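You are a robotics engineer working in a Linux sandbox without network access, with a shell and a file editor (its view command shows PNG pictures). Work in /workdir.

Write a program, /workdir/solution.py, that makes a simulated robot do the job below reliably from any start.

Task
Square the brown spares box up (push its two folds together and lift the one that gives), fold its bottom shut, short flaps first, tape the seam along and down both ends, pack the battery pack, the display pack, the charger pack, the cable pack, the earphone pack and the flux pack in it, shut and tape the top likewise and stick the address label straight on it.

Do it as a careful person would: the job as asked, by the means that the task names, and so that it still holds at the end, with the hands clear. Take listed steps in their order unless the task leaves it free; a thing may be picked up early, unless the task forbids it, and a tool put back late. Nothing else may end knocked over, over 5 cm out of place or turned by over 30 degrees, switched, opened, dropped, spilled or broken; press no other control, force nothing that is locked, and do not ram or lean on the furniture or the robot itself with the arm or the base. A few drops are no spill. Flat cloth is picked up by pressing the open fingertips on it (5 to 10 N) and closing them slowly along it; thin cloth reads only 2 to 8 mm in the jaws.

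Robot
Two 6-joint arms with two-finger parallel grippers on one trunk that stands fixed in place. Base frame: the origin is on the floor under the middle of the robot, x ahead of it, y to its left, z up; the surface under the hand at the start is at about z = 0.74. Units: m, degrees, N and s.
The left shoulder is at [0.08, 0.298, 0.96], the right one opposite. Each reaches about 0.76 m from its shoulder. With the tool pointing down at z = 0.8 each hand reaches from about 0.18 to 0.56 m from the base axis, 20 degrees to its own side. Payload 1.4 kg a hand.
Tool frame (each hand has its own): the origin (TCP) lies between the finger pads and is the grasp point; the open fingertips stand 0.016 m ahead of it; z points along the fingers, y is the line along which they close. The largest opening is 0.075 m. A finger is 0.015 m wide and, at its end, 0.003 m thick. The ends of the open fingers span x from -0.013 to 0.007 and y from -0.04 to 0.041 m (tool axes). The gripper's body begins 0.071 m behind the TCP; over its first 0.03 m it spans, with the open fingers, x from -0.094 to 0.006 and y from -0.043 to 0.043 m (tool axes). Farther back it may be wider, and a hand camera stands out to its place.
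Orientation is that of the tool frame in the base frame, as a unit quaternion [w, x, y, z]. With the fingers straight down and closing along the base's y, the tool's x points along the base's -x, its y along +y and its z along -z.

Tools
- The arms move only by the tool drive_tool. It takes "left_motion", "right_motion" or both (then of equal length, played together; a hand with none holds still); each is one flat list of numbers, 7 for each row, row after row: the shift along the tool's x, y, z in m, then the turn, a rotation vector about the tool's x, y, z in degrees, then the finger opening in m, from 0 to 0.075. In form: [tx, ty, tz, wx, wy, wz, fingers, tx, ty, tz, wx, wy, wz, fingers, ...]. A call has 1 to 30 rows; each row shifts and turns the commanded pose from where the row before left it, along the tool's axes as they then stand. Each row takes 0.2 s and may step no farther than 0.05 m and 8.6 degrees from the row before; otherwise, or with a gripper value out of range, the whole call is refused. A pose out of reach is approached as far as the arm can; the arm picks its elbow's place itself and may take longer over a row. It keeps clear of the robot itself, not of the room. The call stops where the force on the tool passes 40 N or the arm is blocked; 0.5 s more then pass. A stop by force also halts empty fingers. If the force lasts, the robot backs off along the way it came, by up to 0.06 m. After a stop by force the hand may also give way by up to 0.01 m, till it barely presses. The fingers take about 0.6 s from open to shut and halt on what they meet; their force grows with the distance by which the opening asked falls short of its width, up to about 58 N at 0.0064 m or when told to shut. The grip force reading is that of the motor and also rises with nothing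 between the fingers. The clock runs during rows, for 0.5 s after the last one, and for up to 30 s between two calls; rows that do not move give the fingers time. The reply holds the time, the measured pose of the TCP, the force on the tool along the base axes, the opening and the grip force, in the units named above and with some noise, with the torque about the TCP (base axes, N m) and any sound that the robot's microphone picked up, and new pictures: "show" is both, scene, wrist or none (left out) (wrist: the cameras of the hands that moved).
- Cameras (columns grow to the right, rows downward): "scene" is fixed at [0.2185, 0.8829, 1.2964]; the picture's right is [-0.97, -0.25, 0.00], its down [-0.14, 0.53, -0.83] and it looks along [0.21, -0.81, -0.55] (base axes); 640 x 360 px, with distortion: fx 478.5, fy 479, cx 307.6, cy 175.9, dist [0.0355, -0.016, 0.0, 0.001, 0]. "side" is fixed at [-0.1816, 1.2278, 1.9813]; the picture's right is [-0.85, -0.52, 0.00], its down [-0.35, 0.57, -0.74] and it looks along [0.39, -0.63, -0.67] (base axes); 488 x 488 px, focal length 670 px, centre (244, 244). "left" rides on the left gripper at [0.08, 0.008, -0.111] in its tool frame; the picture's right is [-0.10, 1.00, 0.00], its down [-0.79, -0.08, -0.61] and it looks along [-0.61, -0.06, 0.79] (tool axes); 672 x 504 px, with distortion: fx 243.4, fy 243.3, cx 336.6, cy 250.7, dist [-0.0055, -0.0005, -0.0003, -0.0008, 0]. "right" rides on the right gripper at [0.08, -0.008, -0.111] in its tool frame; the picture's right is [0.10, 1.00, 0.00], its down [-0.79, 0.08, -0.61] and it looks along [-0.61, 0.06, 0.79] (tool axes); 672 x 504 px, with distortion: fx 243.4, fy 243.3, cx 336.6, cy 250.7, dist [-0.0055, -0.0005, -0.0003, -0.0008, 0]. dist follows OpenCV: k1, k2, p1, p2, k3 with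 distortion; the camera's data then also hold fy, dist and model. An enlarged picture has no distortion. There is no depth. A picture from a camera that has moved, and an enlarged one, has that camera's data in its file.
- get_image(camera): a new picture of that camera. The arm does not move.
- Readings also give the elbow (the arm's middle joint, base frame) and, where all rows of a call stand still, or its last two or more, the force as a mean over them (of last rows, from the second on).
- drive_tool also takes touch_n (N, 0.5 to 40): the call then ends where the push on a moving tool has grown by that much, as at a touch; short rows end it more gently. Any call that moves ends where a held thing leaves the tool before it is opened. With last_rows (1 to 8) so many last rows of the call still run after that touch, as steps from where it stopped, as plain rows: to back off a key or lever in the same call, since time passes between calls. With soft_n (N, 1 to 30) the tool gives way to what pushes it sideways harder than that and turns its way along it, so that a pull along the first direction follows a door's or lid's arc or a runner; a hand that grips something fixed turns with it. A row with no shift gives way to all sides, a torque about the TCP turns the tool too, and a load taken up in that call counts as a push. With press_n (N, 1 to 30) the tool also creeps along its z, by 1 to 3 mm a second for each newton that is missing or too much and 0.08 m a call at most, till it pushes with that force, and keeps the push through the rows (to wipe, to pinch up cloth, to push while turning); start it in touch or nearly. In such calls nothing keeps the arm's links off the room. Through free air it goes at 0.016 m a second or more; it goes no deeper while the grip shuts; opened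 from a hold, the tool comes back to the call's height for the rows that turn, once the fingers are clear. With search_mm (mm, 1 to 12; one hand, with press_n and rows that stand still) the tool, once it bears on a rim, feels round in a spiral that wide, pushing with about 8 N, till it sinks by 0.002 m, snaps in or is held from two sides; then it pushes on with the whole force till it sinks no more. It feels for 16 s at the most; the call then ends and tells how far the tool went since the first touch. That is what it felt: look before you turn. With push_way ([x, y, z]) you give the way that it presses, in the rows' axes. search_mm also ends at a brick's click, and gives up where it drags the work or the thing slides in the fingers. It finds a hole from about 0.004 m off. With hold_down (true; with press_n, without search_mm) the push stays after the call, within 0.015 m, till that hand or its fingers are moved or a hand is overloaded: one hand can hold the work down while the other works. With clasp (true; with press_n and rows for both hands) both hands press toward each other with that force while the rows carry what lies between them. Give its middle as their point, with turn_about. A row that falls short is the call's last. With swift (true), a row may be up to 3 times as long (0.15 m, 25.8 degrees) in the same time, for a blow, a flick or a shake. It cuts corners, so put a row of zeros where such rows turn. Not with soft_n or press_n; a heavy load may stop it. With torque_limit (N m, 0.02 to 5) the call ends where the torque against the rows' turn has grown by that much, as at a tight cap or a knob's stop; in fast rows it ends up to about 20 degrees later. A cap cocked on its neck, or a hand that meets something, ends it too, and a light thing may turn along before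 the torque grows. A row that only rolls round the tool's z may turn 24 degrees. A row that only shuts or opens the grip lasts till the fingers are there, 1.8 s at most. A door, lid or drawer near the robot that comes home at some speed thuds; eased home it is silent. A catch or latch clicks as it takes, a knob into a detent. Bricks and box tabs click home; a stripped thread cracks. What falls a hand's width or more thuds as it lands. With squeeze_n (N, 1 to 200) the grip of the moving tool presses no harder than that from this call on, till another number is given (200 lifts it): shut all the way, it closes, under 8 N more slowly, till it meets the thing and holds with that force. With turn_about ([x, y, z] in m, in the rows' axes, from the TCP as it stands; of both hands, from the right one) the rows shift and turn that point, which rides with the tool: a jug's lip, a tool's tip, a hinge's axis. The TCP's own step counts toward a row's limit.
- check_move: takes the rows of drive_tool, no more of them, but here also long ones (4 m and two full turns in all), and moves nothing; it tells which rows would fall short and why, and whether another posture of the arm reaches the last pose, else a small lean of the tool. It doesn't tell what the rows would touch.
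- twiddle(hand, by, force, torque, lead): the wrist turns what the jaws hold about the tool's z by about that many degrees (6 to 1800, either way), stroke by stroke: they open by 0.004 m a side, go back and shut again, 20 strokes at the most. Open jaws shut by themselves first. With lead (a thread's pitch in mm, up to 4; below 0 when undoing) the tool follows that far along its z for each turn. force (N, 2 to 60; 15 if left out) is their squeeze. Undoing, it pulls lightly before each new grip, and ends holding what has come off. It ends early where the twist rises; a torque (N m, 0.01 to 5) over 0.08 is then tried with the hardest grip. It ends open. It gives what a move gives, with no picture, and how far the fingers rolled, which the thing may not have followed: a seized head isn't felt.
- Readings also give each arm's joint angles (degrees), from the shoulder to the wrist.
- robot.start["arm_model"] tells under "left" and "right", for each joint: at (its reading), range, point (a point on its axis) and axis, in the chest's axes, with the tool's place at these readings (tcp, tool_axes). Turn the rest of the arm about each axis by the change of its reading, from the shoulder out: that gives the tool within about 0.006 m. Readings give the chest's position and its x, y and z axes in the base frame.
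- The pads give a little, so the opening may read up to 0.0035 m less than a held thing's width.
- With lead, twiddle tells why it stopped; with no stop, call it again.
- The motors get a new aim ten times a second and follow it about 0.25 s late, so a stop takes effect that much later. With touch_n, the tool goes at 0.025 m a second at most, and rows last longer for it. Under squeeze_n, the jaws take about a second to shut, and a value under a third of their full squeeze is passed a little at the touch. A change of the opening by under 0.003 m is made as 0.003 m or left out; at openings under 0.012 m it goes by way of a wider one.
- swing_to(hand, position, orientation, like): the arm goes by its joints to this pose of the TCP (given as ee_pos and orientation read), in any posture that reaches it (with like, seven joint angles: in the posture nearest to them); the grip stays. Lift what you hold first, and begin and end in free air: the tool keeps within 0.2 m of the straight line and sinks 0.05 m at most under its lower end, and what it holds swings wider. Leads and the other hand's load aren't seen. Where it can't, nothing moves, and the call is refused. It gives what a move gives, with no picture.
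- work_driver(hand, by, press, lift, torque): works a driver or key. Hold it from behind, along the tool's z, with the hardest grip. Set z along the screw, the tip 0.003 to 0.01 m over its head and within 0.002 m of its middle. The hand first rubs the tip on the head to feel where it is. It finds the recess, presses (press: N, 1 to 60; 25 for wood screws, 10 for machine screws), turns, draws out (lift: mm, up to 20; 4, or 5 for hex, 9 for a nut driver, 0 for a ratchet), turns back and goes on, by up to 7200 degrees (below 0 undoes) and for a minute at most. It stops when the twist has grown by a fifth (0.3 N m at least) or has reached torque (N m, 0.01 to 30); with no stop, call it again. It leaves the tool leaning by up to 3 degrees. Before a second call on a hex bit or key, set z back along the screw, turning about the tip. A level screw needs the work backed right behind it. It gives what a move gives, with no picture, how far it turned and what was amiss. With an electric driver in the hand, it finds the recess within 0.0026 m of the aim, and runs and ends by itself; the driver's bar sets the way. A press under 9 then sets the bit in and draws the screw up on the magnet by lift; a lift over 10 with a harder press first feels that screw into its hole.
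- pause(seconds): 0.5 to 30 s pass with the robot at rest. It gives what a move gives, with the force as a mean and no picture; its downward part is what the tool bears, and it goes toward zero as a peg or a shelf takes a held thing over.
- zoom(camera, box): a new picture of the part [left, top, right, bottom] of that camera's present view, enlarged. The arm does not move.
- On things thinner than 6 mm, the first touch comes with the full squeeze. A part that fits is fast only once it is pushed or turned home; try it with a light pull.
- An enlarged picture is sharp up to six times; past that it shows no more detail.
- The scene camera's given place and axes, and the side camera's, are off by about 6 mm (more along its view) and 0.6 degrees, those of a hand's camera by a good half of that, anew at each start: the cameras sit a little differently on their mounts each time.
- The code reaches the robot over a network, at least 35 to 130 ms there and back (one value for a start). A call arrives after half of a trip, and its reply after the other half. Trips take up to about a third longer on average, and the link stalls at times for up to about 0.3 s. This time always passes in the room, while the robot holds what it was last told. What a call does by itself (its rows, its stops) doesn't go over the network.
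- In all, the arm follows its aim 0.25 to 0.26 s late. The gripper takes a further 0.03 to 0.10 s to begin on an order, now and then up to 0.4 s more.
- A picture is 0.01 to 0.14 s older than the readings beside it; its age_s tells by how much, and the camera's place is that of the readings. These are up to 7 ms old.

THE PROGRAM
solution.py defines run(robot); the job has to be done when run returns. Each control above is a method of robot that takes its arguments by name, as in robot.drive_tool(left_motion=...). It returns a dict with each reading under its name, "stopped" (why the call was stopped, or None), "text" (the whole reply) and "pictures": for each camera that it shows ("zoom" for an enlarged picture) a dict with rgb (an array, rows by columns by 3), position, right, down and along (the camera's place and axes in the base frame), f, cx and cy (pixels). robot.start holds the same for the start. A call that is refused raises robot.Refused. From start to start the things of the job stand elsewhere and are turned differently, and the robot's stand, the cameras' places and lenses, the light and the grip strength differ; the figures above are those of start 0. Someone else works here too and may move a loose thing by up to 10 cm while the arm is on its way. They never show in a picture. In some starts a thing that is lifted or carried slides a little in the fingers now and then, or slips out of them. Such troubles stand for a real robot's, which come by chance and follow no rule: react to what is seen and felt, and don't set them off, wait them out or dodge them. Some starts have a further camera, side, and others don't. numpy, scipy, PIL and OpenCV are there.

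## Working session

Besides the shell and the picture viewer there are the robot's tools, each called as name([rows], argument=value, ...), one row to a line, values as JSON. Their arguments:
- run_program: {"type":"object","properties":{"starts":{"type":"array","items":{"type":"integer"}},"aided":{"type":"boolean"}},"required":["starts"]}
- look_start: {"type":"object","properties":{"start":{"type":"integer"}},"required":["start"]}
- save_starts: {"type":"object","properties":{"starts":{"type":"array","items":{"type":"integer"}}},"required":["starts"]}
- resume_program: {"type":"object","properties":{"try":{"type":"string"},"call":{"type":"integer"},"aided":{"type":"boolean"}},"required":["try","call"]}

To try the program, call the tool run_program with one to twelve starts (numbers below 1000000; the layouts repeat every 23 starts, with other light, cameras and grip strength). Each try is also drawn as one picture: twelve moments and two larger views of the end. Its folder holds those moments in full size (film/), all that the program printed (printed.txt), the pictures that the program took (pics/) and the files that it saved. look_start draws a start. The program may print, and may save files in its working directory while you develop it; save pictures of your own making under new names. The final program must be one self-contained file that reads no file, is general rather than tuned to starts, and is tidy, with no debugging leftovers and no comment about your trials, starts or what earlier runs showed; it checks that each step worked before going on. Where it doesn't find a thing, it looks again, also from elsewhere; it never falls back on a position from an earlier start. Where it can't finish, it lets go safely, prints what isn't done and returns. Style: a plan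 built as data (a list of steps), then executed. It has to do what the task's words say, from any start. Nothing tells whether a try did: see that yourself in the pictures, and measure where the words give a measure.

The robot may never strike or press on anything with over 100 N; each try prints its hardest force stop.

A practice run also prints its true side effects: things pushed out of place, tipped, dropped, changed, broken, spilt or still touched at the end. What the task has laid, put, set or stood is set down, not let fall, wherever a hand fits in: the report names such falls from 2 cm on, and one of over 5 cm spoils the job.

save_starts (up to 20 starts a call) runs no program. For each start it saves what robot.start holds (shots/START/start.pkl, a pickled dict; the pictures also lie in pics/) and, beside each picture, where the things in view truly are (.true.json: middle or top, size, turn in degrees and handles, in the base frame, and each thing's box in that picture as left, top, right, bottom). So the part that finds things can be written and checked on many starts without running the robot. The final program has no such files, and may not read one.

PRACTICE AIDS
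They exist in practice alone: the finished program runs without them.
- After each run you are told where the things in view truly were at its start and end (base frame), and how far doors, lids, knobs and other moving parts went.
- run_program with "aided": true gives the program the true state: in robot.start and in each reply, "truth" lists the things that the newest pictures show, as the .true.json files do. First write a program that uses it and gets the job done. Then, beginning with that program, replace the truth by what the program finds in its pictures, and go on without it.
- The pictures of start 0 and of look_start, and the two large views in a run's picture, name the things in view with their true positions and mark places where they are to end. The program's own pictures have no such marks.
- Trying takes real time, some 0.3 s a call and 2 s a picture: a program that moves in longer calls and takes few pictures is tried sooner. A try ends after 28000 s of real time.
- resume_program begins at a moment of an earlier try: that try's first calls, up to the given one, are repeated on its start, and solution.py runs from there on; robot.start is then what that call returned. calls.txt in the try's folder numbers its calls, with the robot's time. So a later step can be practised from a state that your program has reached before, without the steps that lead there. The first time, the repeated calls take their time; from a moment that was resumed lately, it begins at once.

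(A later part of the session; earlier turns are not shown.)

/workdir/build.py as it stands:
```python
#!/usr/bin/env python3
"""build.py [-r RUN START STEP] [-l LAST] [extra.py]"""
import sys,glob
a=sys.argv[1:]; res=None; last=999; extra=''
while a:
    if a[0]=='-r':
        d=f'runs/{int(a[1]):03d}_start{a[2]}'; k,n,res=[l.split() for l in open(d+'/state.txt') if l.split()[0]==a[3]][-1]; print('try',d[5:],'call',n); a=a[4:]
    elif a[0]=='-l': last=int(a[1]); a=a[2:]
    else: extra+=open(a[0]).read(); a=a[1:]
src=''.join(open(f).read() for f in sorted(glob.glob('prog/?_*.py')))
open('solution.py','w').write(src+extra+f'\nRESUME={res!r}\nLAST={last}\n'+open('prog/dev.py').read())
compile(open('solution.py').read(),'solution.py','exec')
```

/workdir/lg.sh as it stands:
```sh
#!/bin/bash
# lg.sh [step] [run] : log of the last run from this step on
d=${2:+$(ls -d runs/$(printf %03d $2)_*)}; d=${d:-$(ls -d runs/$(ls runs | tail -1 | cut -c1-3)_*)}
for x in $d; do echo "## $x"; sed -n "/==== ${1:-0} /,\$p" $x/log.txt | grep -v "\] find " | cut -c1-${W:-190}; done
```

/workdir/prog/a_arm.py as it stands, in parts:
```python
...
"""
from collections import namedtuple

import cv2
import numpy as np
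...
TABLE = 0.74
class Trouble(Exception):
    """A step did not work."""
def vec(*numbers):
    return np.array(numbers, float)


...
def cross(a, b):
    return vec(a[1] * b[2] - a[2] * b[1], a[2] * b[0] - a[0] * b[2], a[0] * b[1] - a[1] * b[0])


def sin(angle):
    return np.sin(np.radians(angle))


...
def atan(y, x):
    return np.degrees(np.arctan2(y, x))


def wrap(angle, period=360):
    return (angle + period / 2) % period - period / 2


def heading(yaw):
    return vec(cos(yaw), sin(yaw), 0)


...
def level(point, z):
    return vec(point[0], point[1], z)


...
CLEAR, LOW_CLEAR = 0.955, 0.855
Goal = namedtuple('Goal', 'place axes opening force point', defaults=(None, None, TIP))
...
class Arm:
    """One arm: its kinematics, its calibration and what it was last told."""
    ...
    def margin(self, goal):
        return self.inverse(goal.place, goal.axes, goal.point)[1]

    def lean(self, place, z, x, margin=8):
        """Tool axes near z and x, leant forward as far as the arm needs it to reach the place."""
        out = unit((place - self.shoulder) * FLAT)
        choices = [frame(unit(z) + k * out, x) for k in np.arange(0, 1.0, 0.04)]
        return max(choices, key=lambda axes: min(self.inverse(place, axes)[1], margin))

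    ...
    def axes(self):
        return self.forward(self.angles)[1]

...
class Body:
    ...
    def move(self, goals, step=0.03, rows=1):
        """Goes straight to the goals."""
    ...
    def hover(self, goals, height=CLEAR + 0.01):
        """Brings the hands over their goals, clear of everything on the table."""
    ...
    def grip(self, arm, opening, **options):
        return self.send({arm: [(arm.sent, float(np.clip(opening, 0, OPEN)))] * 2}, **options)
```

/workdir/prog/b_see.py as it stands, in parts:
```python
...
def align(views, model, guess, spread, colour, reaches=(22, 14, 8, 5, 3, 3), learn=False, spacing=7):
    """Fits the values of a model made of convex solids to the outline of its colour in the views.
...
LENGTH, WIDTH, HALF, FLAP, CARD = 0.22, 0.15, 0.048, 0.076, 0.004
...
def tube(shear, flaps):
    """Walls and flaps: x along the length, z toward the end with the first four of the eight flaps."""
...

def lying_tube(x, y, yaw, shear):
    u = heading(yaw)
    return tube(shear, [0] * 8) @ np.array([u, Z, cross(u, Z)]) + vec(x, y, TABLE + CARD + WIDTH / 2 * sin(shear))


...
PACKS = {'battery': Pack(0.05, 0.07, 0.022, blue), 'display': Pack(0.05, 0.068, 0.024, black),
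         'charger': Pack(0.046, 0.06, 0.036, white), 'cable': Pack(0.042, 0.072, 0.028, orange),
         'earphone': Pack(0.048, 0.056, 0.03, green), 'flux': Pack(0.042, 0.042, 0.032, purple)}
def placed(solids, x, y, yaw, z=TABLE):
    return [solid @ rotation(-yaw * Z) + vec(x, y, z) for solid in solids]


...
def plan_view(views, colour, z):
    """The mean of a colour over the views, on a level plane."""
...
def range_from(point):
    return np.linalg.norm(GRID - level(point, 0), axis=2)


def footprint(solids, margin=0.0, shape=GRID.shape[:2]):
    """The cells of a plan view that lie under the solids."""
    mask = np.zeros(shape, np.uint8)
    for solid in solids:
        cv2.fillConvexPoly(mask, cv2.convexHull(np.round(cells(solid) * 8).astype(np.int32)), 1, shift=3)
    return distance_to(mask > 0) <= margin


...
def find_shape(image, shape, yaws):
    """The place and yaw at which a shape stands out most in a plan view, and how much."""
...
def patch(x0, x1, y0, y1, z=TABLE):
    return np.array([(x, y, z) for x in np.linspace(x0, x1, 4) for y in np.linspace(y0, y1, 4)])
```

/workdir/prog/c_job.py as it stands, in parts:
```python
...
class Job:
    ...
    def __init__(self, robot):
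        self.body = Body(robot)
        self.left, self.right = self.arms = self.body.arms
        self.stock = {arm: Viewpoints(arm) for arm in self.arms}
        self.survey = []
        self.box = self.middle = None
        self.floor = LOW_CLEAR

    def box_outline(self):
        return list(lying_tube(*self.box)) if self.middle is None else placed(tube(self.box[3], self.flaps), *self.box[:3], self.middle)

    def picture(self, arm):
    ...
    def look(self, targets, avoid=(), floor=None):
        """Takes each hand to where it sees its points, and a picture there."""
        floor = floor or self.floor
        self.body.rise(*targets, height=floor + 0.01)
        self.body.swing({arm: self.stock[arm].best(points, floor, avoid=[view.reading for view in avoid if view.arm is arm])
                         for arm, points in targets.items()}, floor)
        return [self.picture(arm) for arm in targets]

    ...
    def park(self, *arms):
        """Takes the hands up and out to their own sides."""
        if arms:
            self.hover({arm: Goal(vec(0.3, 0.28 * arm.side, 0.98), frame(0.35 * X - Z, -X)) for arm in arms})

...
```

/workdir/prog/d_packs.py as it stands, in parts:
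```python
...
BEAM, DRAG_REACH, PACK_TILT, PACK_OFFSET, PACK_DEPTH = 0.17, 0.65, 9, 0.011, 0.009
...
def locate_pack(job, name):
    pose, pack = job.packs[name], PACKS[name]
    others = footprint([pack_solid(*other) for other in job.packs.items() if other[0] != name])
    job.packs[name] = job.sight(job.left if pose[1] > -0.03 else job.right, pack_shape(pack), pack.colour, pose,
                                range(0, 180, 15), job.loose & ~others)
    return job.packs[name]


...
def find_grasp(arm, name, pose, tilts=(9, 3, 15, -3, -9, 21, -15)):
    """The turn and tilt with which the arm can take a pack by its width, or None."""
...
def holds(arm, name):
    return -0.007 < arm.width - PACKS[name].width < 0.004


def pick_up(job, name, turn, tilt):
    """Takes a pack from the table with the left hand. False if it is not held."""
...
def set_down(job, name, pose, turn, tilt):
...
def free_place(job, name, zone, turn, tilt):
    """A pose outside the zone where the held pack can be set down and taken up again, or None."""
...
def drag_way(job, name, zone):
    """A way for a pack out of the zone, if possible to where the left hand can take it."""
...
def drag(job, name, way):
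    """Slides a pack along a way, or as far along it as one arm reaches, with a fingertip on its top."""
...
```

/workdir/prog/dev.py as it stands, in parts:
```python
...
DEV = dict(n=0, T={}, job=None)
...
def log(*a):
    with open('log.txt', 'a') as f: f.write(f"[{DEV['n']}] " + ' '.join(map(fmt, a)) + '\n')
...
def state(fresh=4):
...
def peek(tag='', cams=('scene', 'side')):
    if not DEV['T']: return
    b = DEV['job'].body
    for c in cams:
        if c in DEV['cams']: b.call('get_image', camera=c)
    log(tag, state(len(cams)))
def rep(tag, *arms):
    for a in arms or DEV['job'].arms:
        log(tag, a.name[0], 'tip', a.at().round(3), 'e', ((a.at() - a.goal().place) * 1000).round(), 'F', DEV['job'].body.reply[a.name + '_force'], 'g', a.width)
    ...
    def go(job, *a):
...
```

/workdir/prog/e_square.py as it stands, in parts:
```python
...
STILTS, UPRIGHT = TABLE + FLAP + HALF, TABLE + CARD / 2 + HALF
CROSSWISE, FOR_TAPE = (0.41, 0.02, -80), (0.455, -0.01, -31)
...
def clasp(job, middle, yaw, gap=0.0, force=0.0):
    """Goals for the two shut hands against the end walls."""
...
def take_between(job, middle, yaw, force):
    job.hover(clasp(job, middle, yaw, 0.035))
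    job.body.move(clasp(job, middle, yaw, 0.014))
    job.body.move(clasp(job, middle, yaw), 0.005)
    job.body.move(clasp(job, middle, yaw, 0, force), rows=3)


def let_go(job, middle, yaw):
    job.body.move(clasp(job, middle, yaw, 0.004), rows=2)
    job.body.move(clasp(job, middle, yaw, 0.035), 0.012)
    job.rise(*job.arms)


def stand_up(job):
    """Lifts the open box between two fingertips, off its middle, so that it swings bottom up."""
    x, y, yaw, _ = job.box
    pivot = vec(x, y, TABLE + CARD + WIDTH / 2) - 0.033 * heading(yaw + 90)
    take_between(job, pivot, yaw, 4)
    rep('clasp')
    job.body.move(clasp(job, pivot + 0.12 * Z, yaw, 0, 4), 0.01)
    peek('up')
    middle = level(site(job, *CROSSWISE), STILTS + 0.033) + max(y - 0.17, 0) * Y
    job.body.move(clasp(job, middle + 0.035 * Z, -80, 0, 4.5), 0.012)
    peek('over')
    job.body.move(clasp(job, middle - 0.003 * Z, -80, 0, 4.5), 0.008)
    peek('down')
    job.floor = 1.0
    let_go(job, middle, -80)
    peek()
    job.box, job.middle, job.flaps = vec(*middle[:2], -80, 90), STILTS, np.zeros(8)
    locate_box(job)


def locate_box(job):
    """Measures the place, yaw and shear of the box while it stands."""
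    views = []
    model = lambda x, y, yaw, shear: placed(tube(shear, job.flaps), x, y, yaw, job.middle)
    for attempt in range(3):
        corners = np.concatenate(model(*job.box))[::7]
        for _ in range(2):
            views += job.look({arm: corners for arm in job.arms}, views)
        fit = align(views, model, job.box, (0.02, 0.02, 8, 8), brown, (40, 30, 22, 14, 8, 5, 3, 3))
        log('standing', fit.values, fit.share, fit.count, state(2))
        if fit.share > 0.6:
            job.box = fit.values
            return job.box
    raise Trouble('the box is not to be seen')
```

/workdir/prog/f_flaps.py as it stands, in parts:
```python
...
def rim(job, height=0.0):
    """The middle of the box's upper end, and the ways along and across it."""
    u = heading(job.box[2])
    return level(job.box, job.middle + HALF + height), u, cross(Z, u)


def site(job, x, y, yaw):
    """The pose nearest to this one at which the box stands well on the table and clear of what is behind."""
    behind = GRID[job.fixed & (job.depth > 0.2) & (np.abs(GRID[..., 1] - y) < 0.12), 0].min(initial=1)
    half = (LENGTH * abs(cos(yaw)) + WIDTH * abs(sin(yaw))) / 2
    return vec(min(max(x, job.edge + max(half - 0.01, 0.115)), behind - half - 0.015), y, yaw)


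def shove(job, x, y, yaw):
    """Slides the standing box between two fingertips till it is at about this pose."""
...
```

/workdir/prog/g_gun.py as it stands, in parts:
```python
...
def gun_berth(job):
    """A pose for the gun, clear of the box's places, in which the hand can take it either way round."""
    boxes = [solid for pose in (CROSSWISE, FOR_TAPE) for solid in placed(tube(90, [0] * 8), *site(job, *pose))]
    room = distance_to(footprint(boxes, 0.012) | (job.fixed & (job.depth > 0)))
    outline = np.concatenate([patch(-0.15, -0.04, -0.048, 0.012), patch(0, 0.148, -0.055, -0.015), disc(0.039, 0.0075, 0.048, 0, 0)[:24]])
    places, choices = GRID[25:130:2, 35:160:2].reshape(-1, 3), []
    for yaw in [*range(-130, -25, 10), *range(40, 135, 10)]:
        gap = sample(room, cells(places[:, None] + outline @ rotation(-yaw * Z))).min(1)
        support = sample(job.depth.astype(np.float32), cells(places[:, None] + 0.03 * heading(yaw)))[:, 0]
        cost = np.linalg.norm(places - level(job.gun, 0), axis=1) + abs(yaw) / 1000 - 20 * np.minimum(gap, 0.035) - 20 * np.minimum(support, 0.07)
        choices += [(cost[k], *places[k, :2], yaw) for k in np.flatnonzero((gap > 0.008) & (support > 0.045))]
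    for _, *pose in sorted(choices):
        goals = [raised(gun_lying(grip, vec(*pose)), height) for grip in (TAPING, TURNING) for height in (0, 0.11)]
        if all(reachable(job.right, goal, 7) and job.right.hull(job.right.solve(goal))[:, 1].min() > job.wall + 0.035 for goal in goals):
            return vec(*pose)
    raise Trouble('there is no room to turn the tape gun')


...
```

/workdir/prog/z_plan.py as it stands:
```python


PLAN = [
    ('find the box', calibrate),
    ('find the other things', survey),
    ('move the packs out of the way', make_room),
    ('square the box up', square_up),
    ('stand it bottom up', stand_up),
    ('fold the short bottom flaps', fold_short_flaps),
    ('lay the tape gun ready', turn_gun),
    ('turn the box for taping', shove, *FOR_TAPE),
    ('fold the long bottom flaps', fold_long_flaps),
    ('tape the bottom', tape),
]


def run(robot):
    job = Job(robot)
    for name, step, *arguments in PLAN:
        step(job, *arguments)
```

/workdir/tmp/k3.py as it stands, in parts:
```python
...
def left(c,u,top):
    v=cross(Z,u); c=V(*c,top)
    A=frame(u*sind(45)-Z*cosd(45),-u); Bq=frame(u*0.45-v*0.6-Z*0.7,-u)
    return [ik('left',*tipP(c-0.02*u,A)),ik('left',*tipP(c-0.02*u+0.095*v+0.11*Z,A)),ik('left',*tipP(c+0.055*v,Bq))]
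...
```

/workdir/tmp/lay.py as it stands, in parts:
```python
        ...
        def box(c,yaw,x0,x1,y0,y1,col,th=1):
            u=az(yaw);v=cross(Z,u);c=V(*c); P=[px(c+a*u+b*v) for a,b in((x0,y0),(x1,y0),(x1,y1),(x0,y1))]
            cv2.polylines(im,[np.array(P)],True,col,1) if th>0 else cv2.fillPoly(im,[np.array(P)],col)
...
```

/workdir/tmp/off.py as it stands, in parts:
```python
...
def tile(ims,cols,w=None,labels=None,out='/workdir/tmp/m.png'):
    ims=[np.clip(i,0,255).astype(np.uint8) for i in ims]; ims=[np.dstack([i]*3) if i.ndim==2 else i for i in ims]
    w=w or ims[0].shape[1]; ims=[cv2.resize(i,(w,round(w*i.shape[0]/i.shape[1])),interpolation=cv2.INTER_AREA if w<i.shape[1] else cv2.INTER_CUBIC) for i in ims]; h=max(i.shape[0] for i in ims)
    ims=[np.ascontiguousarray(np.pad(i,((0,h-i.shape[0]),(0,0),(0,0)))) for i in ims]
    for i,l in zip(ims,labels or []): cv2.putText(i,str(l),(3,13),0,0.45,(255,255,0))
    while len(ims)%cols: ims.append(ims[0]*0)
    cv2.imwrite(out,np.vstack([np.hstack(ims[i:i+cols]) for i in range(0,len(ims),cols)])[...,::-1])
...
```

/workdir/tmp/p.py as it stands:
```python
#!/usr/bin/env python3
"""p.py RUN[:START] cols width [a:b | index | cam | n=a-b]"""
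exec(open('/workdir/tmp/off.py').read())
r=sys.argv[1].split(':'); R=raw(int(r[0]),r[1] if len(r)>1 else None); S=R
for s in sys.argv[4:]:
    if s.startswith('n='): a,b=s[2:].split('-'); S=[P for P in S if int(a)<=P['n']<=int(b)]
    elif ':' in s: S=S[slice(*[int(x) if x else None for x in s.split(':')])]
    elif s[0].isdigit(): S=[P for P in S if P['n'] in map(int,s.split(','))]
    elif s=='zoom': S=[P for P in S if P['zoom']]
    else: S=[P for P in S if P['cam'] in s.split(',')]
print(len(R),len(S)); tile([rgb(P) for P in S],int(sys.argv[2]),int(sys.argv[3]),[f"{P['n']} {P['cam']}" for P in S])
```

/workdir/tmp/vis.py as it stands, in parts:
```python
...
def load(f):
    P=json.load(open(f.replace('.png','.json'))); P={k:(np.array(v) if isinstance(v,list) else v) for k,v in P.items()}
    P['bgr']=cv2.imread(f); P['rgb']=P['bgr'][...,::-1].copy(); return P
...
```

```bash
cd /workdir && python3 - <<'E'
p='prog/b_see.py'; s=open(p).read()
s=s.replace('''def lying_tube(x, y, yaw, shear):
    u = heading(yaw)
    return tube(shear, [0] * 8) @ np.array([u, Z, cross(u, Z)]) + vec(x, y, TABLE + CARD + WIDTH / 2 * sin(shear))
''','''def lying_tube(x, y, yaw, shear, flaps=(0,) * 8):
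    u = heading(yaw)
    return tube(shear, flaps) @ np.array([u, Z, cross(u, Z)]) + vec(x, y, TABLE + CARD + WIDTH / 2 * sin(shear))


def box_shape(middle, flaps, x, y, yaw, shear):
    """The box standing with its middle at that height, or without one lying on a long wall."""
    return list(lying_tube(x, y, yaw, shear, flaps)) if middle is None else placed(tube(shear, flaps), x, y, yaw, middle)
''')
open(p,'w').write(s)
p='prog/a_arm.py'; s=open(p).read()
s=s.replace("from collections import namedtuple\n","from collections import namedtuple\nfrom functools import partial\n")
open(p,'w').write(s)
p='prog/c_job.py'; s=open(p).read()
s=s.replace("        return list(lying_tube(*self.box)) if self.middle is None else placed(tube(self.box[3], self.flaps), *self.box[:3], self.middle)\n","        return box_shape(self.middle, self.flaps, *self.box)\n")
s=s.replace("        self.floor = LOW_CLEAR\n","        self.flaps, self.floor = np.zeros(8), LOW_CLEAR\n")
open(p,'w').write(s)
p='prog/e_square.py'; s=open(p).read()
s=s[:s.index("def locate_box(job):")]+'''def locate_box(job, *others):
    """Measures the place, yaw and shear of the squared box. The others are ways (middle, flaps) in which it may also stand."""
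    views, guess = [], job.box
    for attempt in range(3):
        corners = np.concatenate(job.box_outline())[::7]
        for _ in range(2):
            views += job.look({arm: corners for arm in job.arms}, views)
        if attempt:
            image = plan_view(views, brown, TABLE) * plan_view(views, brown, TABLE + 0.09) * (range_from(job.box) < 0.25)
            guess = vec(*find_shape(image, tube(90, [90] * 8), job.box[2] + np.arange(-40, 41, 8))[0], job.box[3])
        fits = [(align(views, partial(box_shape, *stance), guess, (0.02, 0.02, 8, 8), brown, (40, 30, 22, 14, 8, 5, 3, 3)), stance)
                for stance in ((job.middle, job.flaps), *others)]
        fit, stance = max(fits, key=lambda pair: pair[0].share)
        log('standing', fit.values, [f.share for f, _ in fits], fit.count, state(2))
        if fit.share > 0.6:
            job.box, (job.middle, job.flaps) = fit.values, stance
            return job.box
    raise Trouble('the box is not to be seen')
'''
s=s.replace("job.box, job.middle, job.flaps = vec(*middle[:2], -80, 90), STILTS, np.zeros(8)","job.box, job.middle = vec(*middle[:2], -80, 90), STILTS")
open(p,'w').write(s)
open('prog/i_pack.py','w').write('''

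# ---------------------------------------------------------------- turning the box over and packing it

LYING = TABLE + CARD + WIDTH / 2


def tip_over(job, pivot, heights, middle):
    """Lifts the box between two fingertips through these heights, so that it swings round them, and sets it down."""
    yaw = job.box[2]
    take_between(job, pivot, yaw, 3.5)
    for height in heights:
        job.body.move(clasp(job, level(pivot, height), yaw, 0, 3.5), 0.008, 3)
        peek('tip')
    job.body.move(clasp(job, level(middle, heights[-1]), yaw, 0, 3.5), 0.012)
    job.body.move(clasp(job, middle, yaw, 0, 3.5), 0.008)
    let_go(job, middle, yaw)
    peek()


def turn_over(job):
    """Turns the box by two quarter turns, its taped end first toward the robot and then down."""
    stilts, lying, upright = (STILTS, job.flaps), (None, job.flaps), (UPRIGHT, np.roll(job.flaps, 4))
    for _ in range(5):
        if job.middle == STILTS:
            shove(job, *CROSSWISE)
            job.floor, v = 1.0, heading(job.box[2] + 90)
            tip_over(job, level(job.box, STILTS - 0.009) + 0.035 * v, (0.89, 0.925), level(job.box, LYING + 0.032))
            job.box[:2], job.middle = job.box[:2] - 0.009 * v[:2], None
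            locate_box(job, stilts)
        else:
            job.floor, v = 0.93, heading(job.box[2] + 90)
            pivot = level(job.box, LYING - 0.017) + 0.035 * v
            tip_over(job, pivot, (0.82, 0.835, 0.848, 0.856), level(pivot, UPRIGHT + 0.034))
            job.box[:2], (job.middle, job.flaps) = (pivot - 0.017 * v)[:2], upright
            locate_box(job, lying)
        if job.middle == UPRIGHT:
            return
    raise Trouble('the box does not turn over')


def set_for_packing(job):
    """Stands the box with its length toward the left shoulder, where that hand reaches into both its rows."""
    x, shoulder = site(job, 0.4, 0, -36)[0], job.left.shoulder
    y = shoulder[1] - np.sqrt(max(0.468 ** 2 - (x - shoulder[0]) ** 2, 0.22 ** 2))
    shove(job, x, y, min(atan(y - shoulder[1], x - shoulder[0]) + 8, -32))
    job.floor = CLEAR
    job.park(job.right)


def fetch(job, name):
    """Takes a pack in the left hand, so that it will hang level in the box. A far one is first brought nearer."""
    zone = footprint(job.box_outline(), 0.02)
    for attempt in range(9):
        grasp = find_grasp(job.left, name, locate_pack(job, name))
        log('fetch', name, job.packs[name], grasp)
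        if grasp is None or attempt % 3 == 2:
            drag(job, name, drag_way(job, name, zone))
        elif pick_up(job, name, *grasp):
            place = None if abs(grasp[1] - PACK_TILT) <= 6 else free_place(job, name, zone, *grasp)
            if place is None:
                return
            set_down(job, name, place, *grasp)
    raise Trouble(f'the {name} pack does not stay in the hand')


def lower_in(job, name, along, row, base):
    """Takes the held pack down between the flaps, moves it against the wall of its row and lets it go."""
    body, arm, pack, (middle, u, v) = job.body, job.left, PACKS[name], rim(job)
    out, low = 0.069 - pack.length / 2 + PACK_OFFSET, TABLE + CARD + base + pack.height - PACK_DEPTH
    near = np.clip(0.8, low + 0.006, low + 0.028)

    def goal(across, z):
        place = level(middle, z) + along * u + across * row * v
        return Goal(place, arm.lean(place, 0.16 * row * v - Z + 3 * max(along, 0) * u, row * v, 4))

    job.hover({arm: goal(0.02, 0.96)})
    body.move({arm: goal(0.022, 0.945)})
    if not holds(arm, name):
        return False
    body.move({arm: goal(0.025, 0.89)}, 0.02)
    body.move({arm: goal(out - 0.008, 0.85)}, 0.015)
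    body.move({arm: goal(out - 0.008, near)}, 0.012)
    rep('near', arm)
    body.move({arm: goal(out + 0.003, near)}, rows=3)
    body.move({arm: goal(out + 0.001, low - 0.002)}, 0.008)
    rep('low', arm)
    body.grip(arm, pack.width + 0.007, squeeze_n=200)
    body.move({arm: goal(out - 0.005, 0.85)}, 0.02)
    body.move({arm: goal(0.025, 0.96)})
    return True


def put_in(job, name, along, row, base):
    """Packs one pack: along the box from its middle, in the far (1) or near (-1) row, on something this high."""
    for _ in range(3):
        fetch(job, name)
        if lower_in(job, name, along, row, base):
            del job.packs[name]
            locate_box(job)
            job.park(job.right)
            packrep(job)
            return
    raise Trouble(f'the {name} pack is not in the box')
''')
p='prog/z_plan.py'; s=open(p).read()
s=s.replace("""    ('tape the bottom', tape),
""","""    ('tape the bottom', tape),
    ('turn the box over', turn_over),
    ('stand it for packing', set_for_packing),
    ('pack the battery pack', put_in, 'battery', 0.063, 1, 0.004),
    ('pack the display pack', put_in, 'display', -0.004, 1, 0),
    ('pack the charger pack', put_in, 'charger', -0.004, -1, 0),
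    ('pack the cable pack', put_in, 'cable', -0.004, 1, 0.024),
    ('pack the earphone pack', put_in, 'earphone', 0.063, -1, 0.004),
    ('pack the flux pack', put_in, 'flux', -0.004, -1, 0.036),
    ('turn the box for its short flaps', shove, *CROSSWISE),
    ('fold the short top flaps', fold_short_flaps),
    ('turn the box for taping', shove, *FOR_TAPE),
    ('fold the long top flaps', fold_long_flaps),
    ('tape the top', tape),
""")
open(p,'w').write(s)
open('prog/dev.py','a').write('''def packrep(job):
    if not DEV['T']: return
    m, u, v = rim(job); job.look({job.left: patch(-0.05, 0.05, -0.05, 0.05, 0) + level(m, 0.77)}, floor=1.0)
    for name in PACKS:
        t = DEV['T'].get(name + ' pack')
        if t and name not in job.packs: log('  IN', name, ((vec(*t['centre']) - level(m, 0.744)) @ np.column_stack([u, v, Z]) * 1000).round(), 'yaw', wrap(t['yaw'] - job.box[2], 180), 'tilt', t['tilt'], 'age', DEV['n'] - t['n'])
''')
E
cat > tmp/q.py <<'E'
exec(open('/workdir/tmp/off.py').read())
import types
J=pickle.load(open('tmp/jobs.pkl','rb'))
for s,j in sorted(J.items()):
    job=types.SimpleNamespace(**j); job.right=Arm('right',-1); arm=job.left=Arm('left',1); job.arms=(job.left,job.right)
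    x, shoulder = site(job, 0.4, 0, -36)[0], job.left.shoulder
    y = shoulder[1] - np.sqrt(max(0.468 ** 2 - (x - shoulder[0]) ** 2, 0.22 ** 2)); yaw=min(atan(y - shoulder[1], x - shoulder[0]) + 8, -32)
    job.box=vec(*site(job,x,y,yaw),90); job.middle=UPRIGHT; middle,u,v=rim(job); out=[]
    for along in (0.063,-0.004):
        for row in (1,-1):
            r=[]
            for ac,z in ((0.045,0.765),(0.04,0.85),(0.025,0.89),(0.02,0.96)):
                place = level(middle, z) + along * u + ac * row * v; A=arm.lean(place, 0.16 * row * v - Z + 3 * max(along, 0) * u, row * v, 4)
                r.append('%d/%d'%(atan(A[:,2]@u,-A[2,2]),arm.margin(Goal(place,A))))
            out.append(' '.join(r))
    c=clasp(job,level(job.box,0.798),yaw)
    print(s,job.box[:3].round(2),' | '.join(out),[round(a.margin(g)) for a,g in c.items()],[round(atan(g.axes[:,2]@u*a.side,-g.axes[2,2])) for a,g in c.items()])
E
python3 tmp/q.py
```

```text
0 [  0.4   -0.02 -35.21] 10/37 10/20 10/4 19/12 | 10/23 10/24 10/19 15/9 | 0/32 0/17 0/7 9/8 | 0/23 0/22 0/14 4/6 [16, 14] [44, 38]
1 [  0.4   -0.02 -35.41] 10/37 10/20 10/4 19/12 | 10/23 10/24 10/19 15/9 | 0/32 0/17 0/7 9/8 | 0/23 0/22 0/14 4/6 [16, 16] [44, 38]
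2 [  0.41  -0.01 -33.4 ] 10/37 10/20 10/4 19/12 | 10/23 10/24 10/19 15/9 | 0/32 0/17 0/7 9/8 | 0/23 0/22 0/14 4/6 [16, 18] [44, 36]
3 [  0.4   -0.02 -35.41] 10/37 10/20 10/4 19/12 | 10/23 10/24 10/19 15/9 | 0/32 0/17 0/7 9/8 | 0/23 0/22 0/14 4/6 [16, 16] [44, 38]
4 [  0.4   -0.02 -35.41] 10/37 10/20 10/4 19/12 | 10/23 10/24 10/19 15/9 | 0/32 0/17 0/7 9/8 | 0/23 0/22 0/14 4/6 [16, 16] [44, 38]
5 [  0.4   -0.02 -34.86] 10/37 10/20 10/4 19/12 | 10/23 10/24 10/19 15/9 | 0/32 0/17 0/7 9/8 | 0/23 0/22 0/14 4/6 [16, 11] [44, 38]
6 [  0.4   -0.02 -35.41] 10/37 10/20 10/4 19/12 | 10/23 10/24 10/19 15/9 | 0/32 0/17 0/7 9/8 | 0/23 0/22 0/14 4/6 [16, 16] [44, 38]
7 [  0.4   -0.02 -35.41] 10/37 10/20 10/4 19/12 | 10/23 10/24 10/19 15/9 | 0/32 0/17 0/7 9/8 | 0/23 0/22 0/14 4/6 [16, 16] [44, 38]
8 [  0.4   -0.02 -35.41] 10/37 10/20 10/4 19/12 | 10/23 10/24 10/19 15/9 | 0/32 0/17 0/7 9/8 | 0/23 0/22 0/14 4/6 [16, 16] [44, 38]
9 [  0.46   0.06 -32.  ] 10/29 10/26 10/13 17/12 | 10/32 10/24 10/10 17/9 | 0/29 0/20 0/11 6/8 | 0/32 0/19 0/10 6/6 [16, 10] [44, 30]
10 [  0.4   -0.02 -35.41] 10/37 10/20 10/4 19/12 | 10/23 10/24 10/19 15/9 | 0/32 0/17 0/7 9/8 | 0/23 0/22 0/14 4/6 [16, 16] [44, 38]
11 [  0.45   0.05 -32.  ] 10/31 10/25 10/11 17/9 | 10/30 10/26 10/12 17/11 | 0/32 0/19 0/10 6/7 | 0/30 0/20 0/11 6/7 [16, 14] [44, 31]
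14 [  0.4   -0.02 -34.86] 10/37 10/20 10/4 19/12 | 10/23 10/24 10/19 15/9 | 0/32 0/17 0/7 9/8 | 0/23 0/22 0/14 4/6 [16, 11] [44, 38]
15 [  0.4   -0.02 -35.41] 10/37 10/20 10/4 19/12 | 10/23 10/24 10/19 15/9 | 0/32 0/17 0/7 9/8 | 0/23 0/22 0/14 4/6 [16, 16] [44, 38]
17 [  0.4   -0.02 -35.41] 10/37 10/20 10/4 19/12 | 10/23 10/24 10/19 15/9 | 0/32 0/17 0/7 9/8 | 0/23 0/22 0/14 4/6 [16, 16] [44, 38]
20 [  0.4   -0.02 -35.41] 10/37 10/20 10/4 19/12 | 10/23 10/24 10/19 15/9 | 0/32 0/17 0/7 9/8 | 0/23 0/22 0/14 4/6 [16, 16] [44, 38]
21 [  0.4   -0.02 -35.41] 10/37 10/20 10/4 19/12 | 10/23 10/24 10/19 15/9 | 0/32 0/17 0/7 9/8 | 0/23 0/22 0/14 4/6 [16, 16] [44, 38]
22 [  0.4   -0.02 -35.41] 10/37 10/20 10/4 19/12 | 10/23 10/24 10/19 15/9 | 0/32 0/17 0/7 9/8 | 0/23 0/22 0/14 4/6 [16, 16] [44, 38]
```

```bash
cd /workdir && python3 - <<'E'
p='prog/i_pack.py'; s=open(p).read()
old=s[s.index("def set_for_packing"):s.index("def fetch")]
s=s.replace(old,'''def for_packing(job):
    """A pose of the box with its length toward the left shoulder, at which that hand reaches into both its rows."""
    x, shoulder = site(job, 0.4, 0, -36)[0], job.left.shoulder
    y = shoulder[1] - np.sqrt(max(0.468 ** 2 - (x - shoulder[0]) ** 2, 0.22 ** 2))
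    return x, y, min(atan(y - shoulder[1], x - shoulder[0]) + 8, -32)


def set_for_packing(job):
    shove(job, *for_packing(job))
    job.park(job.right)


''')
s=s.replace('''    for _ in range(3):
        fetch(job, name)
        if lower_in(job, name, along, row, base):
            del job.packs[name]
''','''    job.floor = CLEAR
    for _ in range(3):
        fetch(job, name)
        if lower_in(job, name, along, row, base):
            del job.packs[name]
''')
open(p,'w').write(s)
p='prog/g_gun.py'; s=open(p).read()
s=s.replace("for pose in (CROSSWISE, FOR_TAPE) for solid","for pose in (CROSSWISE, FOR_TAPE, for_packing(job)) for solid")
open(p,'w').write(s)
E
echo "def _t(job): job.floor=0.94
PLAN[10]=('turn the box over', lambda job: (_t(job), turn_over(job)))" > tmp/x.py; ./build.py -r 73 22 10 -l 18 tmp/x.py
```

```text
try 073_start22 call 501
```

resume_program(try="073_start22", call=501, aided=true)

```text
start 22: the program ran to its end; ended at 839 s after 105 calls; force stops 0; side effects: none; picture: runs/074_start22/film.png
truly, at the start (base frame, m): brown spares box middle [0.46, 0.005, 0.742], turned -90.0 degrees; battery pack middle [0.604, 0.322, 0.751], turned 67.0 degrees; brown spares box inside top [0.418, 0.005, 0.818], turned -90.0 degrees; display pack middle [0.375, 0.304, 0.752], turned 9.0 degrees; charger pack middle [0.541, 0.175, 0.758], turned -10.0 degrees; cable pack middle [0.619, 0.228, 0.754], turned -87.0 degrees; earphone pack middle [0.63, -0.141, 0.755], turned 52.0 degrees; flux pack middle [0.638, 0.062, 0.756], turned -4.0 degrees; address label middle [0.595, -0.497, 0.815], turned -90.0 degrees; brown spares box back bottom flap middle [0.374, -0.145, 0.751], turned to 0.0 degrees (shut 90.0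, open 0.0); brown spares box front bottom flap middle [0.374, 0.005, 0.742], turned to 0.0 degrees (shut 90.0, open 0.0); brown spares box back wall middle [0.46, -0.145, 0.751], turned to 178.0 degrees (shut 90.0, open 0.0); brown spares box left bottom flap middle [0.378, 0.04, 0.748], turned to 0.0 degrees (shut 90.0, open 0.0); brown spares box left wall middle [0.46, 0.04, 0.748], turned to 2.0 degrees (shut 90.0, open 0.0); brown spares box back top flap middle [0.546, -0.145, 0.751], turned to 0.0 degrees (shut 90.0, open 0.0); brown spares box front top flap middle [0.546, 0.005, 0.742], turned to 0.0 degrees (shut 90.0, open 0.0)
truly, at the end (base frame, m): brown spares box middle [0.476, 0.029, 0.781], turned -81.0 degrees; battery pack middle [0.604, 0.322, 0.751], turned 67.0 degrees; display pack middle [0.375, 0.304, 0.752], turned 9.0 degrees; charger pack middle [0.362, 0.522, 0.758], turned -170.0 degrees; cable pack middle [0.357, 0.429, 0.754], turned -5.0 degrees; earphone pack middle [0.69, 0.291, 0.755], turned 89.0 degrees; flux pack middle [0.513, 0.288, 0.756], turned 17.0 degrees; address label middle [0.595, -0.497, 0.815], turned -90.0 degrees; brown spares box left top flap middle [0.443, 0.138, 0.893], turned to -0.0 degrees (shut 90.0, open 0.0); brown spares box left wall middle [0.396, 0.13, 0.825], turned to 90.8 degrees (shut 90.0, open 0.0); brown spares box back top flap middle [0.4, 0.019, 0.94], turned to 0.4 degrees (shut 90.0, open 0.0); brown spares box back wall middle [0.351, 0.011, 0.87], turned to 89.2 degrees (shut 90.0, open 0.0); brown spares box right top flap middle [0.478, -0.083, 0.893], turned to 0.0 degrees (shut 90.0, open 0.0); brown spares box back bottom flap middle [0.335, 0.008, 0.794], turned to 52.3 degrees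 (shut 90.0, open 0.0); brown spares box right wall middle [0.431, -0.091, 0.825], turned to 90.8 degrees (shut 90.0, open 0.0); brown spares box front top flap middle [0.524, 0.036, 0.852], turned to 0.9 degrees (shut 90.0, open 0.0)
truly, parts that move: brown spares box back bottom flap turns from 90 (shut) to 0 (open) degrees: 0 at the start, 0 to 90.4 on the way, 52.3 at the end; brown spares box front bottom flap turns from 90 (shut) to 0 (open) degrees: 0 at the start, 0 to 90.5 on the way, 53.1 at the end; brown spares box back wall turns from 90 (shut) to 0 (open) degrees: 178 at the start, 89.2 to 178 on the way, 89.2 at the end; brown spares box left bottom flap turns from 90 (shut) to 0 (open) degrees: 0 at the start, 0 to 93.5 on the way, 90.9 at the end; brown spares box left wall turns from 90 (shut) to 0 (open) degrees: 2 at the start, 2 to 90.8 on the way, 90.8 at the end; brown spares box back top flap turns from 90 (shut) to 0 (open) degrees: 0 at the start, 0 to 0.6 on the way, 0.4 at the end; brown spares box front top flap turns from 90 (shut) to 0 (open) degrees: 0 at the start, -3.7 to 2.1 on the way, 0.9 at the end; brown spares box right bottom flap turns from 90 (shut) to 0 (open) degrees: 92.9 at the start, 90.4 to 93.9 on the way, 90.4 at the end
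TROUBLE the box is not to be seen
```

```bash
cd /workdir && W=160 ./lg.sh 10
```

```text
## runs/074_start22
[501] ==== 10 turn the box over  clock 705.5
[506] shoved l tip [0.396 0.111 0.896] e [6 -21 24] F (-5.1 -1 2.7) g 0
[506] shoved r tip [0.419 -0.075 0.878] e [-11 17 6] F (4.7 -0.7 -0.8) g 0
[508]  T: c=[0.5188 0.08005 0.864] front=[0.445, 0.058, 0.864] yaw=-72.0 tilt=90 th=[88.6] FB=61 LB=93 RB=93
[517] standing [0.4097 0.01431 -80.75 87.38] (0.02632) 14 T: c=[0.5112 0.1089 0.864] front=[0.436, 0.092, 0.864] yaw=-75.0 tilt=90 th=[87.6] FB=53 KB=53 LB=93 R
[523] standing [0.5011 0.1106 -75.11 88.41] (0.7736) 475 T: c=[0.5112 0.1089 0.864] front=[0.436, 0.092, 0.864] yaw=-75.0 tilt=90 th=[87.6] FB=53 KB=53 LB=93 RB
[529] shoved l tip [0.393 0.134 0.873] e [3 2 1] F (4.1 5.7 -0.9) g 0
[529] shoved r tip [0.426 -0.09 0.869] e [-4 2 -3] F (6 -2.9 -0.6) g 0
[531]  T: c=[0.4206 0.02069 0.864] front=[0.344, 0.012, 0.864] yaw=-81.0 tilt=90 th=[87.4] FB=53 LB=93 RB=92
[540] standing [0.4106 0.01831 -79.43 87.74] (0.8073) 440 T: c=[0.4193 0.01654 0.864] front=[0.343, 0.006, 0.864] yaw=-80.0 tilt=90 th=[87.8] FB=53 KB=53 LB=93 
[547] tip T: c= front=[0.344, 0.01, 0.858] yaw=-81.0 tilt=71 th=[87.8] LB=93 RB=92
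[550] tip T: c= front=[0.375, 0.012, 0.826] yaw=-79.0 tilt=34 th=[87.4] LB=92 RB=91
[557]  T: c= front=[0.408, 0.017, 0.742] yaw=-81.0 tilt=0 th=[88.8] RB=91
[563] standing [0.3977 0.01607 -80.43 88.95] (0.6388 0.326) 313 T: c= front=[0.408, 0.017, 0.742] yaw=-81.0 tilt=0 th=[88.8] KB=53 RB=91
[570] tip T: c= front=[0.416, 0.018, 0.752] yaw=-81.0 tilt=10 th=[87.4] LB=92 RB=91
[573] tip T: c= front=[0.434, 0.021, 0.764] yaw=-80.0 tilt=25 th=[87.4] LB=92 RB=91
[576] tip T: c= front=[0.469, 0.027, 0.786] yaw=-81.0 tilt=55 th=[87.4] LB=91 RB=91
[579] tip T: c= front=[0.474, 0.029, 0.796] yaw=-81.0 tilt=62 th=[87.4] LB=91 RB=91
[586]  T: c= front=[0.474, 0.027, 0.782] yaw=-81.0 tilt=57 th=[87.4] LB=91 RB=90
[592] standing [0.4166 0.02664 -80.71 89.25] (0.2386 0.1996) 110 T: c= front=[0.476, 0.029, 0.781] yaw=-81.0 tilt=55 th=[90.8] KB=52 RB=90
[598] standing [0.3936 0.01929 -80.87 90.16] (0.1612 0.2127) 208 T: c= front=[0.476, 0.029, 0.781] yaw=-81.0 tilt=55 th=[90.8] KB=52 RB=90
[604] standing [0.4175 0.02085 -80.66 90.01] (0.2534 0.2211) 371 T: c= front=[0.476, 0.029, 0.781] yaw=-81.0 tilt=55 th=[90.8] KB=52
[604] TROUBLE the box is not to be seen
[606]  T: c= front=[0.476, 0.029, 0.781] yaw=-81.0 tilt=55 th=[90.8] KB=52
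```

```bash
cd /workdir && python3 tmp/p.py 74 3 420 n=506-535 scene,side; sed -n 1,12p runs/074_start22/calls.txt | cut -c1-150; grep -n "^50[0-9]\|^ *50[0-9]" runs/074_start22/calls.txt | cut -c1-200
```

```text
50 4
1 3.1 s drive_tool
2 3.9 s swing_to
3 4.7 s swing_to
4 10.1 s drive_tool
5 10.2 s get_image
6 10.3 s get_image
7 15.8 s drive_tool
8 15.8 s get_image
9 15.9 s get_image
10 19.5 s drive_tool
11 19.6 s get_image
12 19.7 s get_image
500:500 704.8 s get_image
501:501 704.9 s get_image
502:502 709.6 s drive_tool
503:503 710.9 s drive_tool
504:504 712.0 s drive_tool
505:505 713.2 s drive_tool
506:506 718.5 s drive_tool
507:507 718.6 s get_image
508:508 718.7 s get_image
509:509 719.7 s drive_tool
```

View /workdir/tmp/m.png

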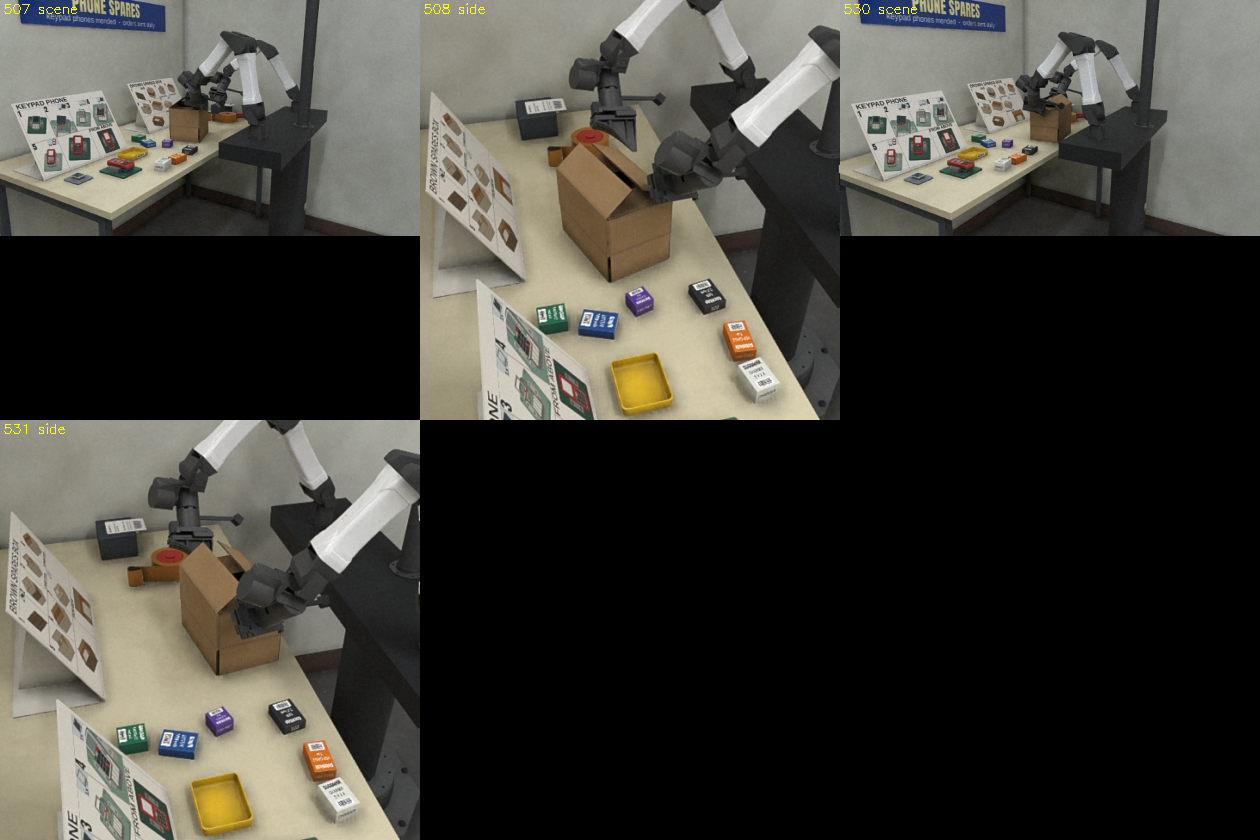

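```bash
cd /workdir && ls runs/074_start22/film | head -20; python3 - <<'E'
exec(open('/workdir/tmp/off.py').read())
f=sorted(glob.glob('runs/074_start22/film/*'))[:3]
tile([cv2.imread(x)[...,::-1] for x in f],3,420,f)
E
diff <(sed -n 360,505p runs/073_start22/calls.txt) <(sed -n 360,505p runs/074_start22/calls.txt) | head -20
```

```text
00_544s.png
01_607s.png
02_640s.png
03_712s.png
04_719s.png
05_779s.png
06_781s.png
07_804s.png
08_805s.png
09_808s.png
10_815s.png
11_839s.png
23,26c23,26
< 382 576.1 s drive_tool
< 383 579.5 s drive_tool
< 384 580.5 s drive_tool
< 385 583.9 s drive_tool
---
> 382 576.2 s drive_tool
> 383 579.6 s drive_tool
> 384 580.6 s drive_tool
> 385 584.0 s drive_tool
28,45c28,45
< 387 585.5 s get_image
< 388 585.6 s get_image
< 389 586.6 s drive_tool
< 390 587.8 s drive_tool
< 391 588.9 s drive_tool
< 392 589.9 s drive_tool
< 393 591.1 s drive_tool
< 394 592.7 s drive_tool
< 395 592.7 s get_image
```

View /workdir/tmp/m.png

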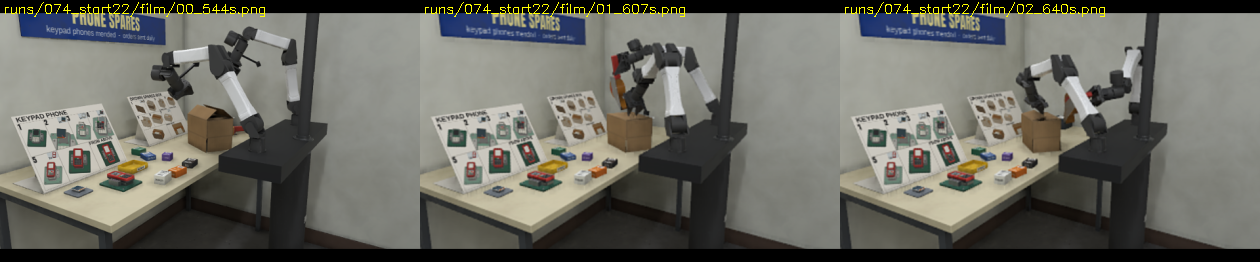

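```bash
cd /workdir; ./build.py -r 70 22 9 -l 18
```

```text
try 070_start22 call 367
```

resume_program(try="070_start22", call=367, aided=true)

```text
start 22: the program ran to its end; ended at 869 s after 253 calls; force stops 0; side effects: none; picture: runs/075_start22/film.png
truly, at the start (base frame, m): brown spares box middle [0.46, 0.005, 0.742], turned -90.0 degrees; battery pack middle [0.604, 0.322, 0.751], turned 67.0 degrees; brown spares box inside top [0.418, 0.005, 0.818], turned -90.0 degrees; display pack middle [0.375, 0.304, 0.752], turned 9.0 degrees; charger pack middle [0.541, 0.175, 0.758], turned -10.0 degrees; cable pack middle [0.619, 0.228, 0.754], turned -87.0 degrees; earphone pack middle [0.63, -0.141, 0.755], turned 52.0 degrees; flux pack middle [0.638, 0.062, 0.756], turned -4.0 degrees; address label middle [0.595, -0.497, 0.815], turned -90.0 degrees; brown spares box back bottom flap middle [0.374, -0.145, 0.751], turned to 0.0 degrees (shut 90.0, open 0.0); brown spares box front bottom flap middle [0.374, 0.005, 0.742], turned to 0.0 degrees (shut 90.0, open 0.0); brown spares box back wall middle [0.46, -0.145, 0.751], turned to 178.0 degrees (shut 90.0, open 0.0); brown spares box left bottom flap middle [0.378, 0.04, 0.748], turned to 0.0 degrees (shut 90.0, open 0.0); brown spares box left wall middle [0.46, 0.04, 0.748], turned to 2.0 degrees (shut 90.0, open 0.0); brown spares box back top flap middle [0.546, -0.145, 0.751], turned to 0.0 degrees (shut 90.0, open 0.0); brown spares box front top flap middle [0.546, 0.005, 0.742], turned to 0.0 degrees (shut 90.0, open 0.0)
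truly, at the end (base frame, m): brown spares box middle [0.453, 0.025, 0.79], turned -39.0 degrees; battery pack middle [0.344, 0.709, 0.751], turned -121.0 degrees; brown spares box inside top [0.405, -0.035, 0.748], turned -39.0 degrees; display pack middle [0.375, 0.304, 0.752], turned 9.0 degrees; charger pack middle [0.362, 0.522, 0.758], turned -170.0 degrees; cable pack middle [0.357, 0.429, 0.754], turned -5.0 degrees; earphone pack middle [0.69, 0.291, 0.755], turned 89.0 degrees; flux pack middle [0.513, 0.288, 0.756], turned 17.0 degrees; address label middle [0.595, -0.497, 0.815], turned -90.0 degrees; brown spares box back top flap middle [0.362, -0.099, 0.876], turned to 0.3 degrees (shut 90.0, open 0.0); brown spares box left top flap middle [0.32, 0.032, 0.872], turned to 0.0 degrees (shut 90.0, open 0.0); brown spares box back wall middle [0.362, -0.099, 0.79], turned to 92.5 degrees (shut 90.0, open 0.0); brown spares box right top flap middle [0.495, -0.107, 0.872], turned to -0.0 degrees (shut 90.0, open 0.0); brown spares box front top flap middle [0.453, 0.024, 0.876], turned to 1.0 degrees (shut 90.0, open 0.0); red tape gun middle [0.491, -0.345, 0.769], turned 50.0 degrees; brown spares box right wall middle [0.495, -0.107, 0.79], turned to 87.5 degrees (shut 90.0, open 0.0)
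truly, parts that move: brown spares box back bottom flap turns from 90 (shut) to 0 (open) degrees: 0 at the start, 0 to 90.4 on the way, 90.3 at the end; brown spares box front bottom flap turns from 90 (shut) to 0 (open) degrees: 0 at the start, 0 to 90.4 on the way, 90.3 at the end; brown spares box back wall turns from 90 (shut) to 0 (open) degrees: 178 at the start, 92.4 to 178 on the way, 92.5 at the end; brown spares box left bottom flap turns from 90 (shut) to 0 (open) degrees: 0 at the start, 0 to 93.5 on the way, 90.6 at the end; brown spares box left wall turns from 90 (shut) to 0 (open) degrees: 2 at the start, 2 to 87.6 on the way, 87.5 at the end; brown spares box back top flap turns from 90 (shut) to 0 (open) degrees: 0 at the start, 0 to 0.6 on the way, 0.3 at the end; brown spares box front top flap turns from 90 (shut) to 0 (open) degrees: 0 at the start, 0 to 2.1 on the way, 1 at the end; brown spares box right bottom flap turns from 90 (shut) to 0 (open) degrees: 92.9 at the start, 90.3 to 92.9 on the way, 90.3 at the end
TROUBLE it is not where it was
```

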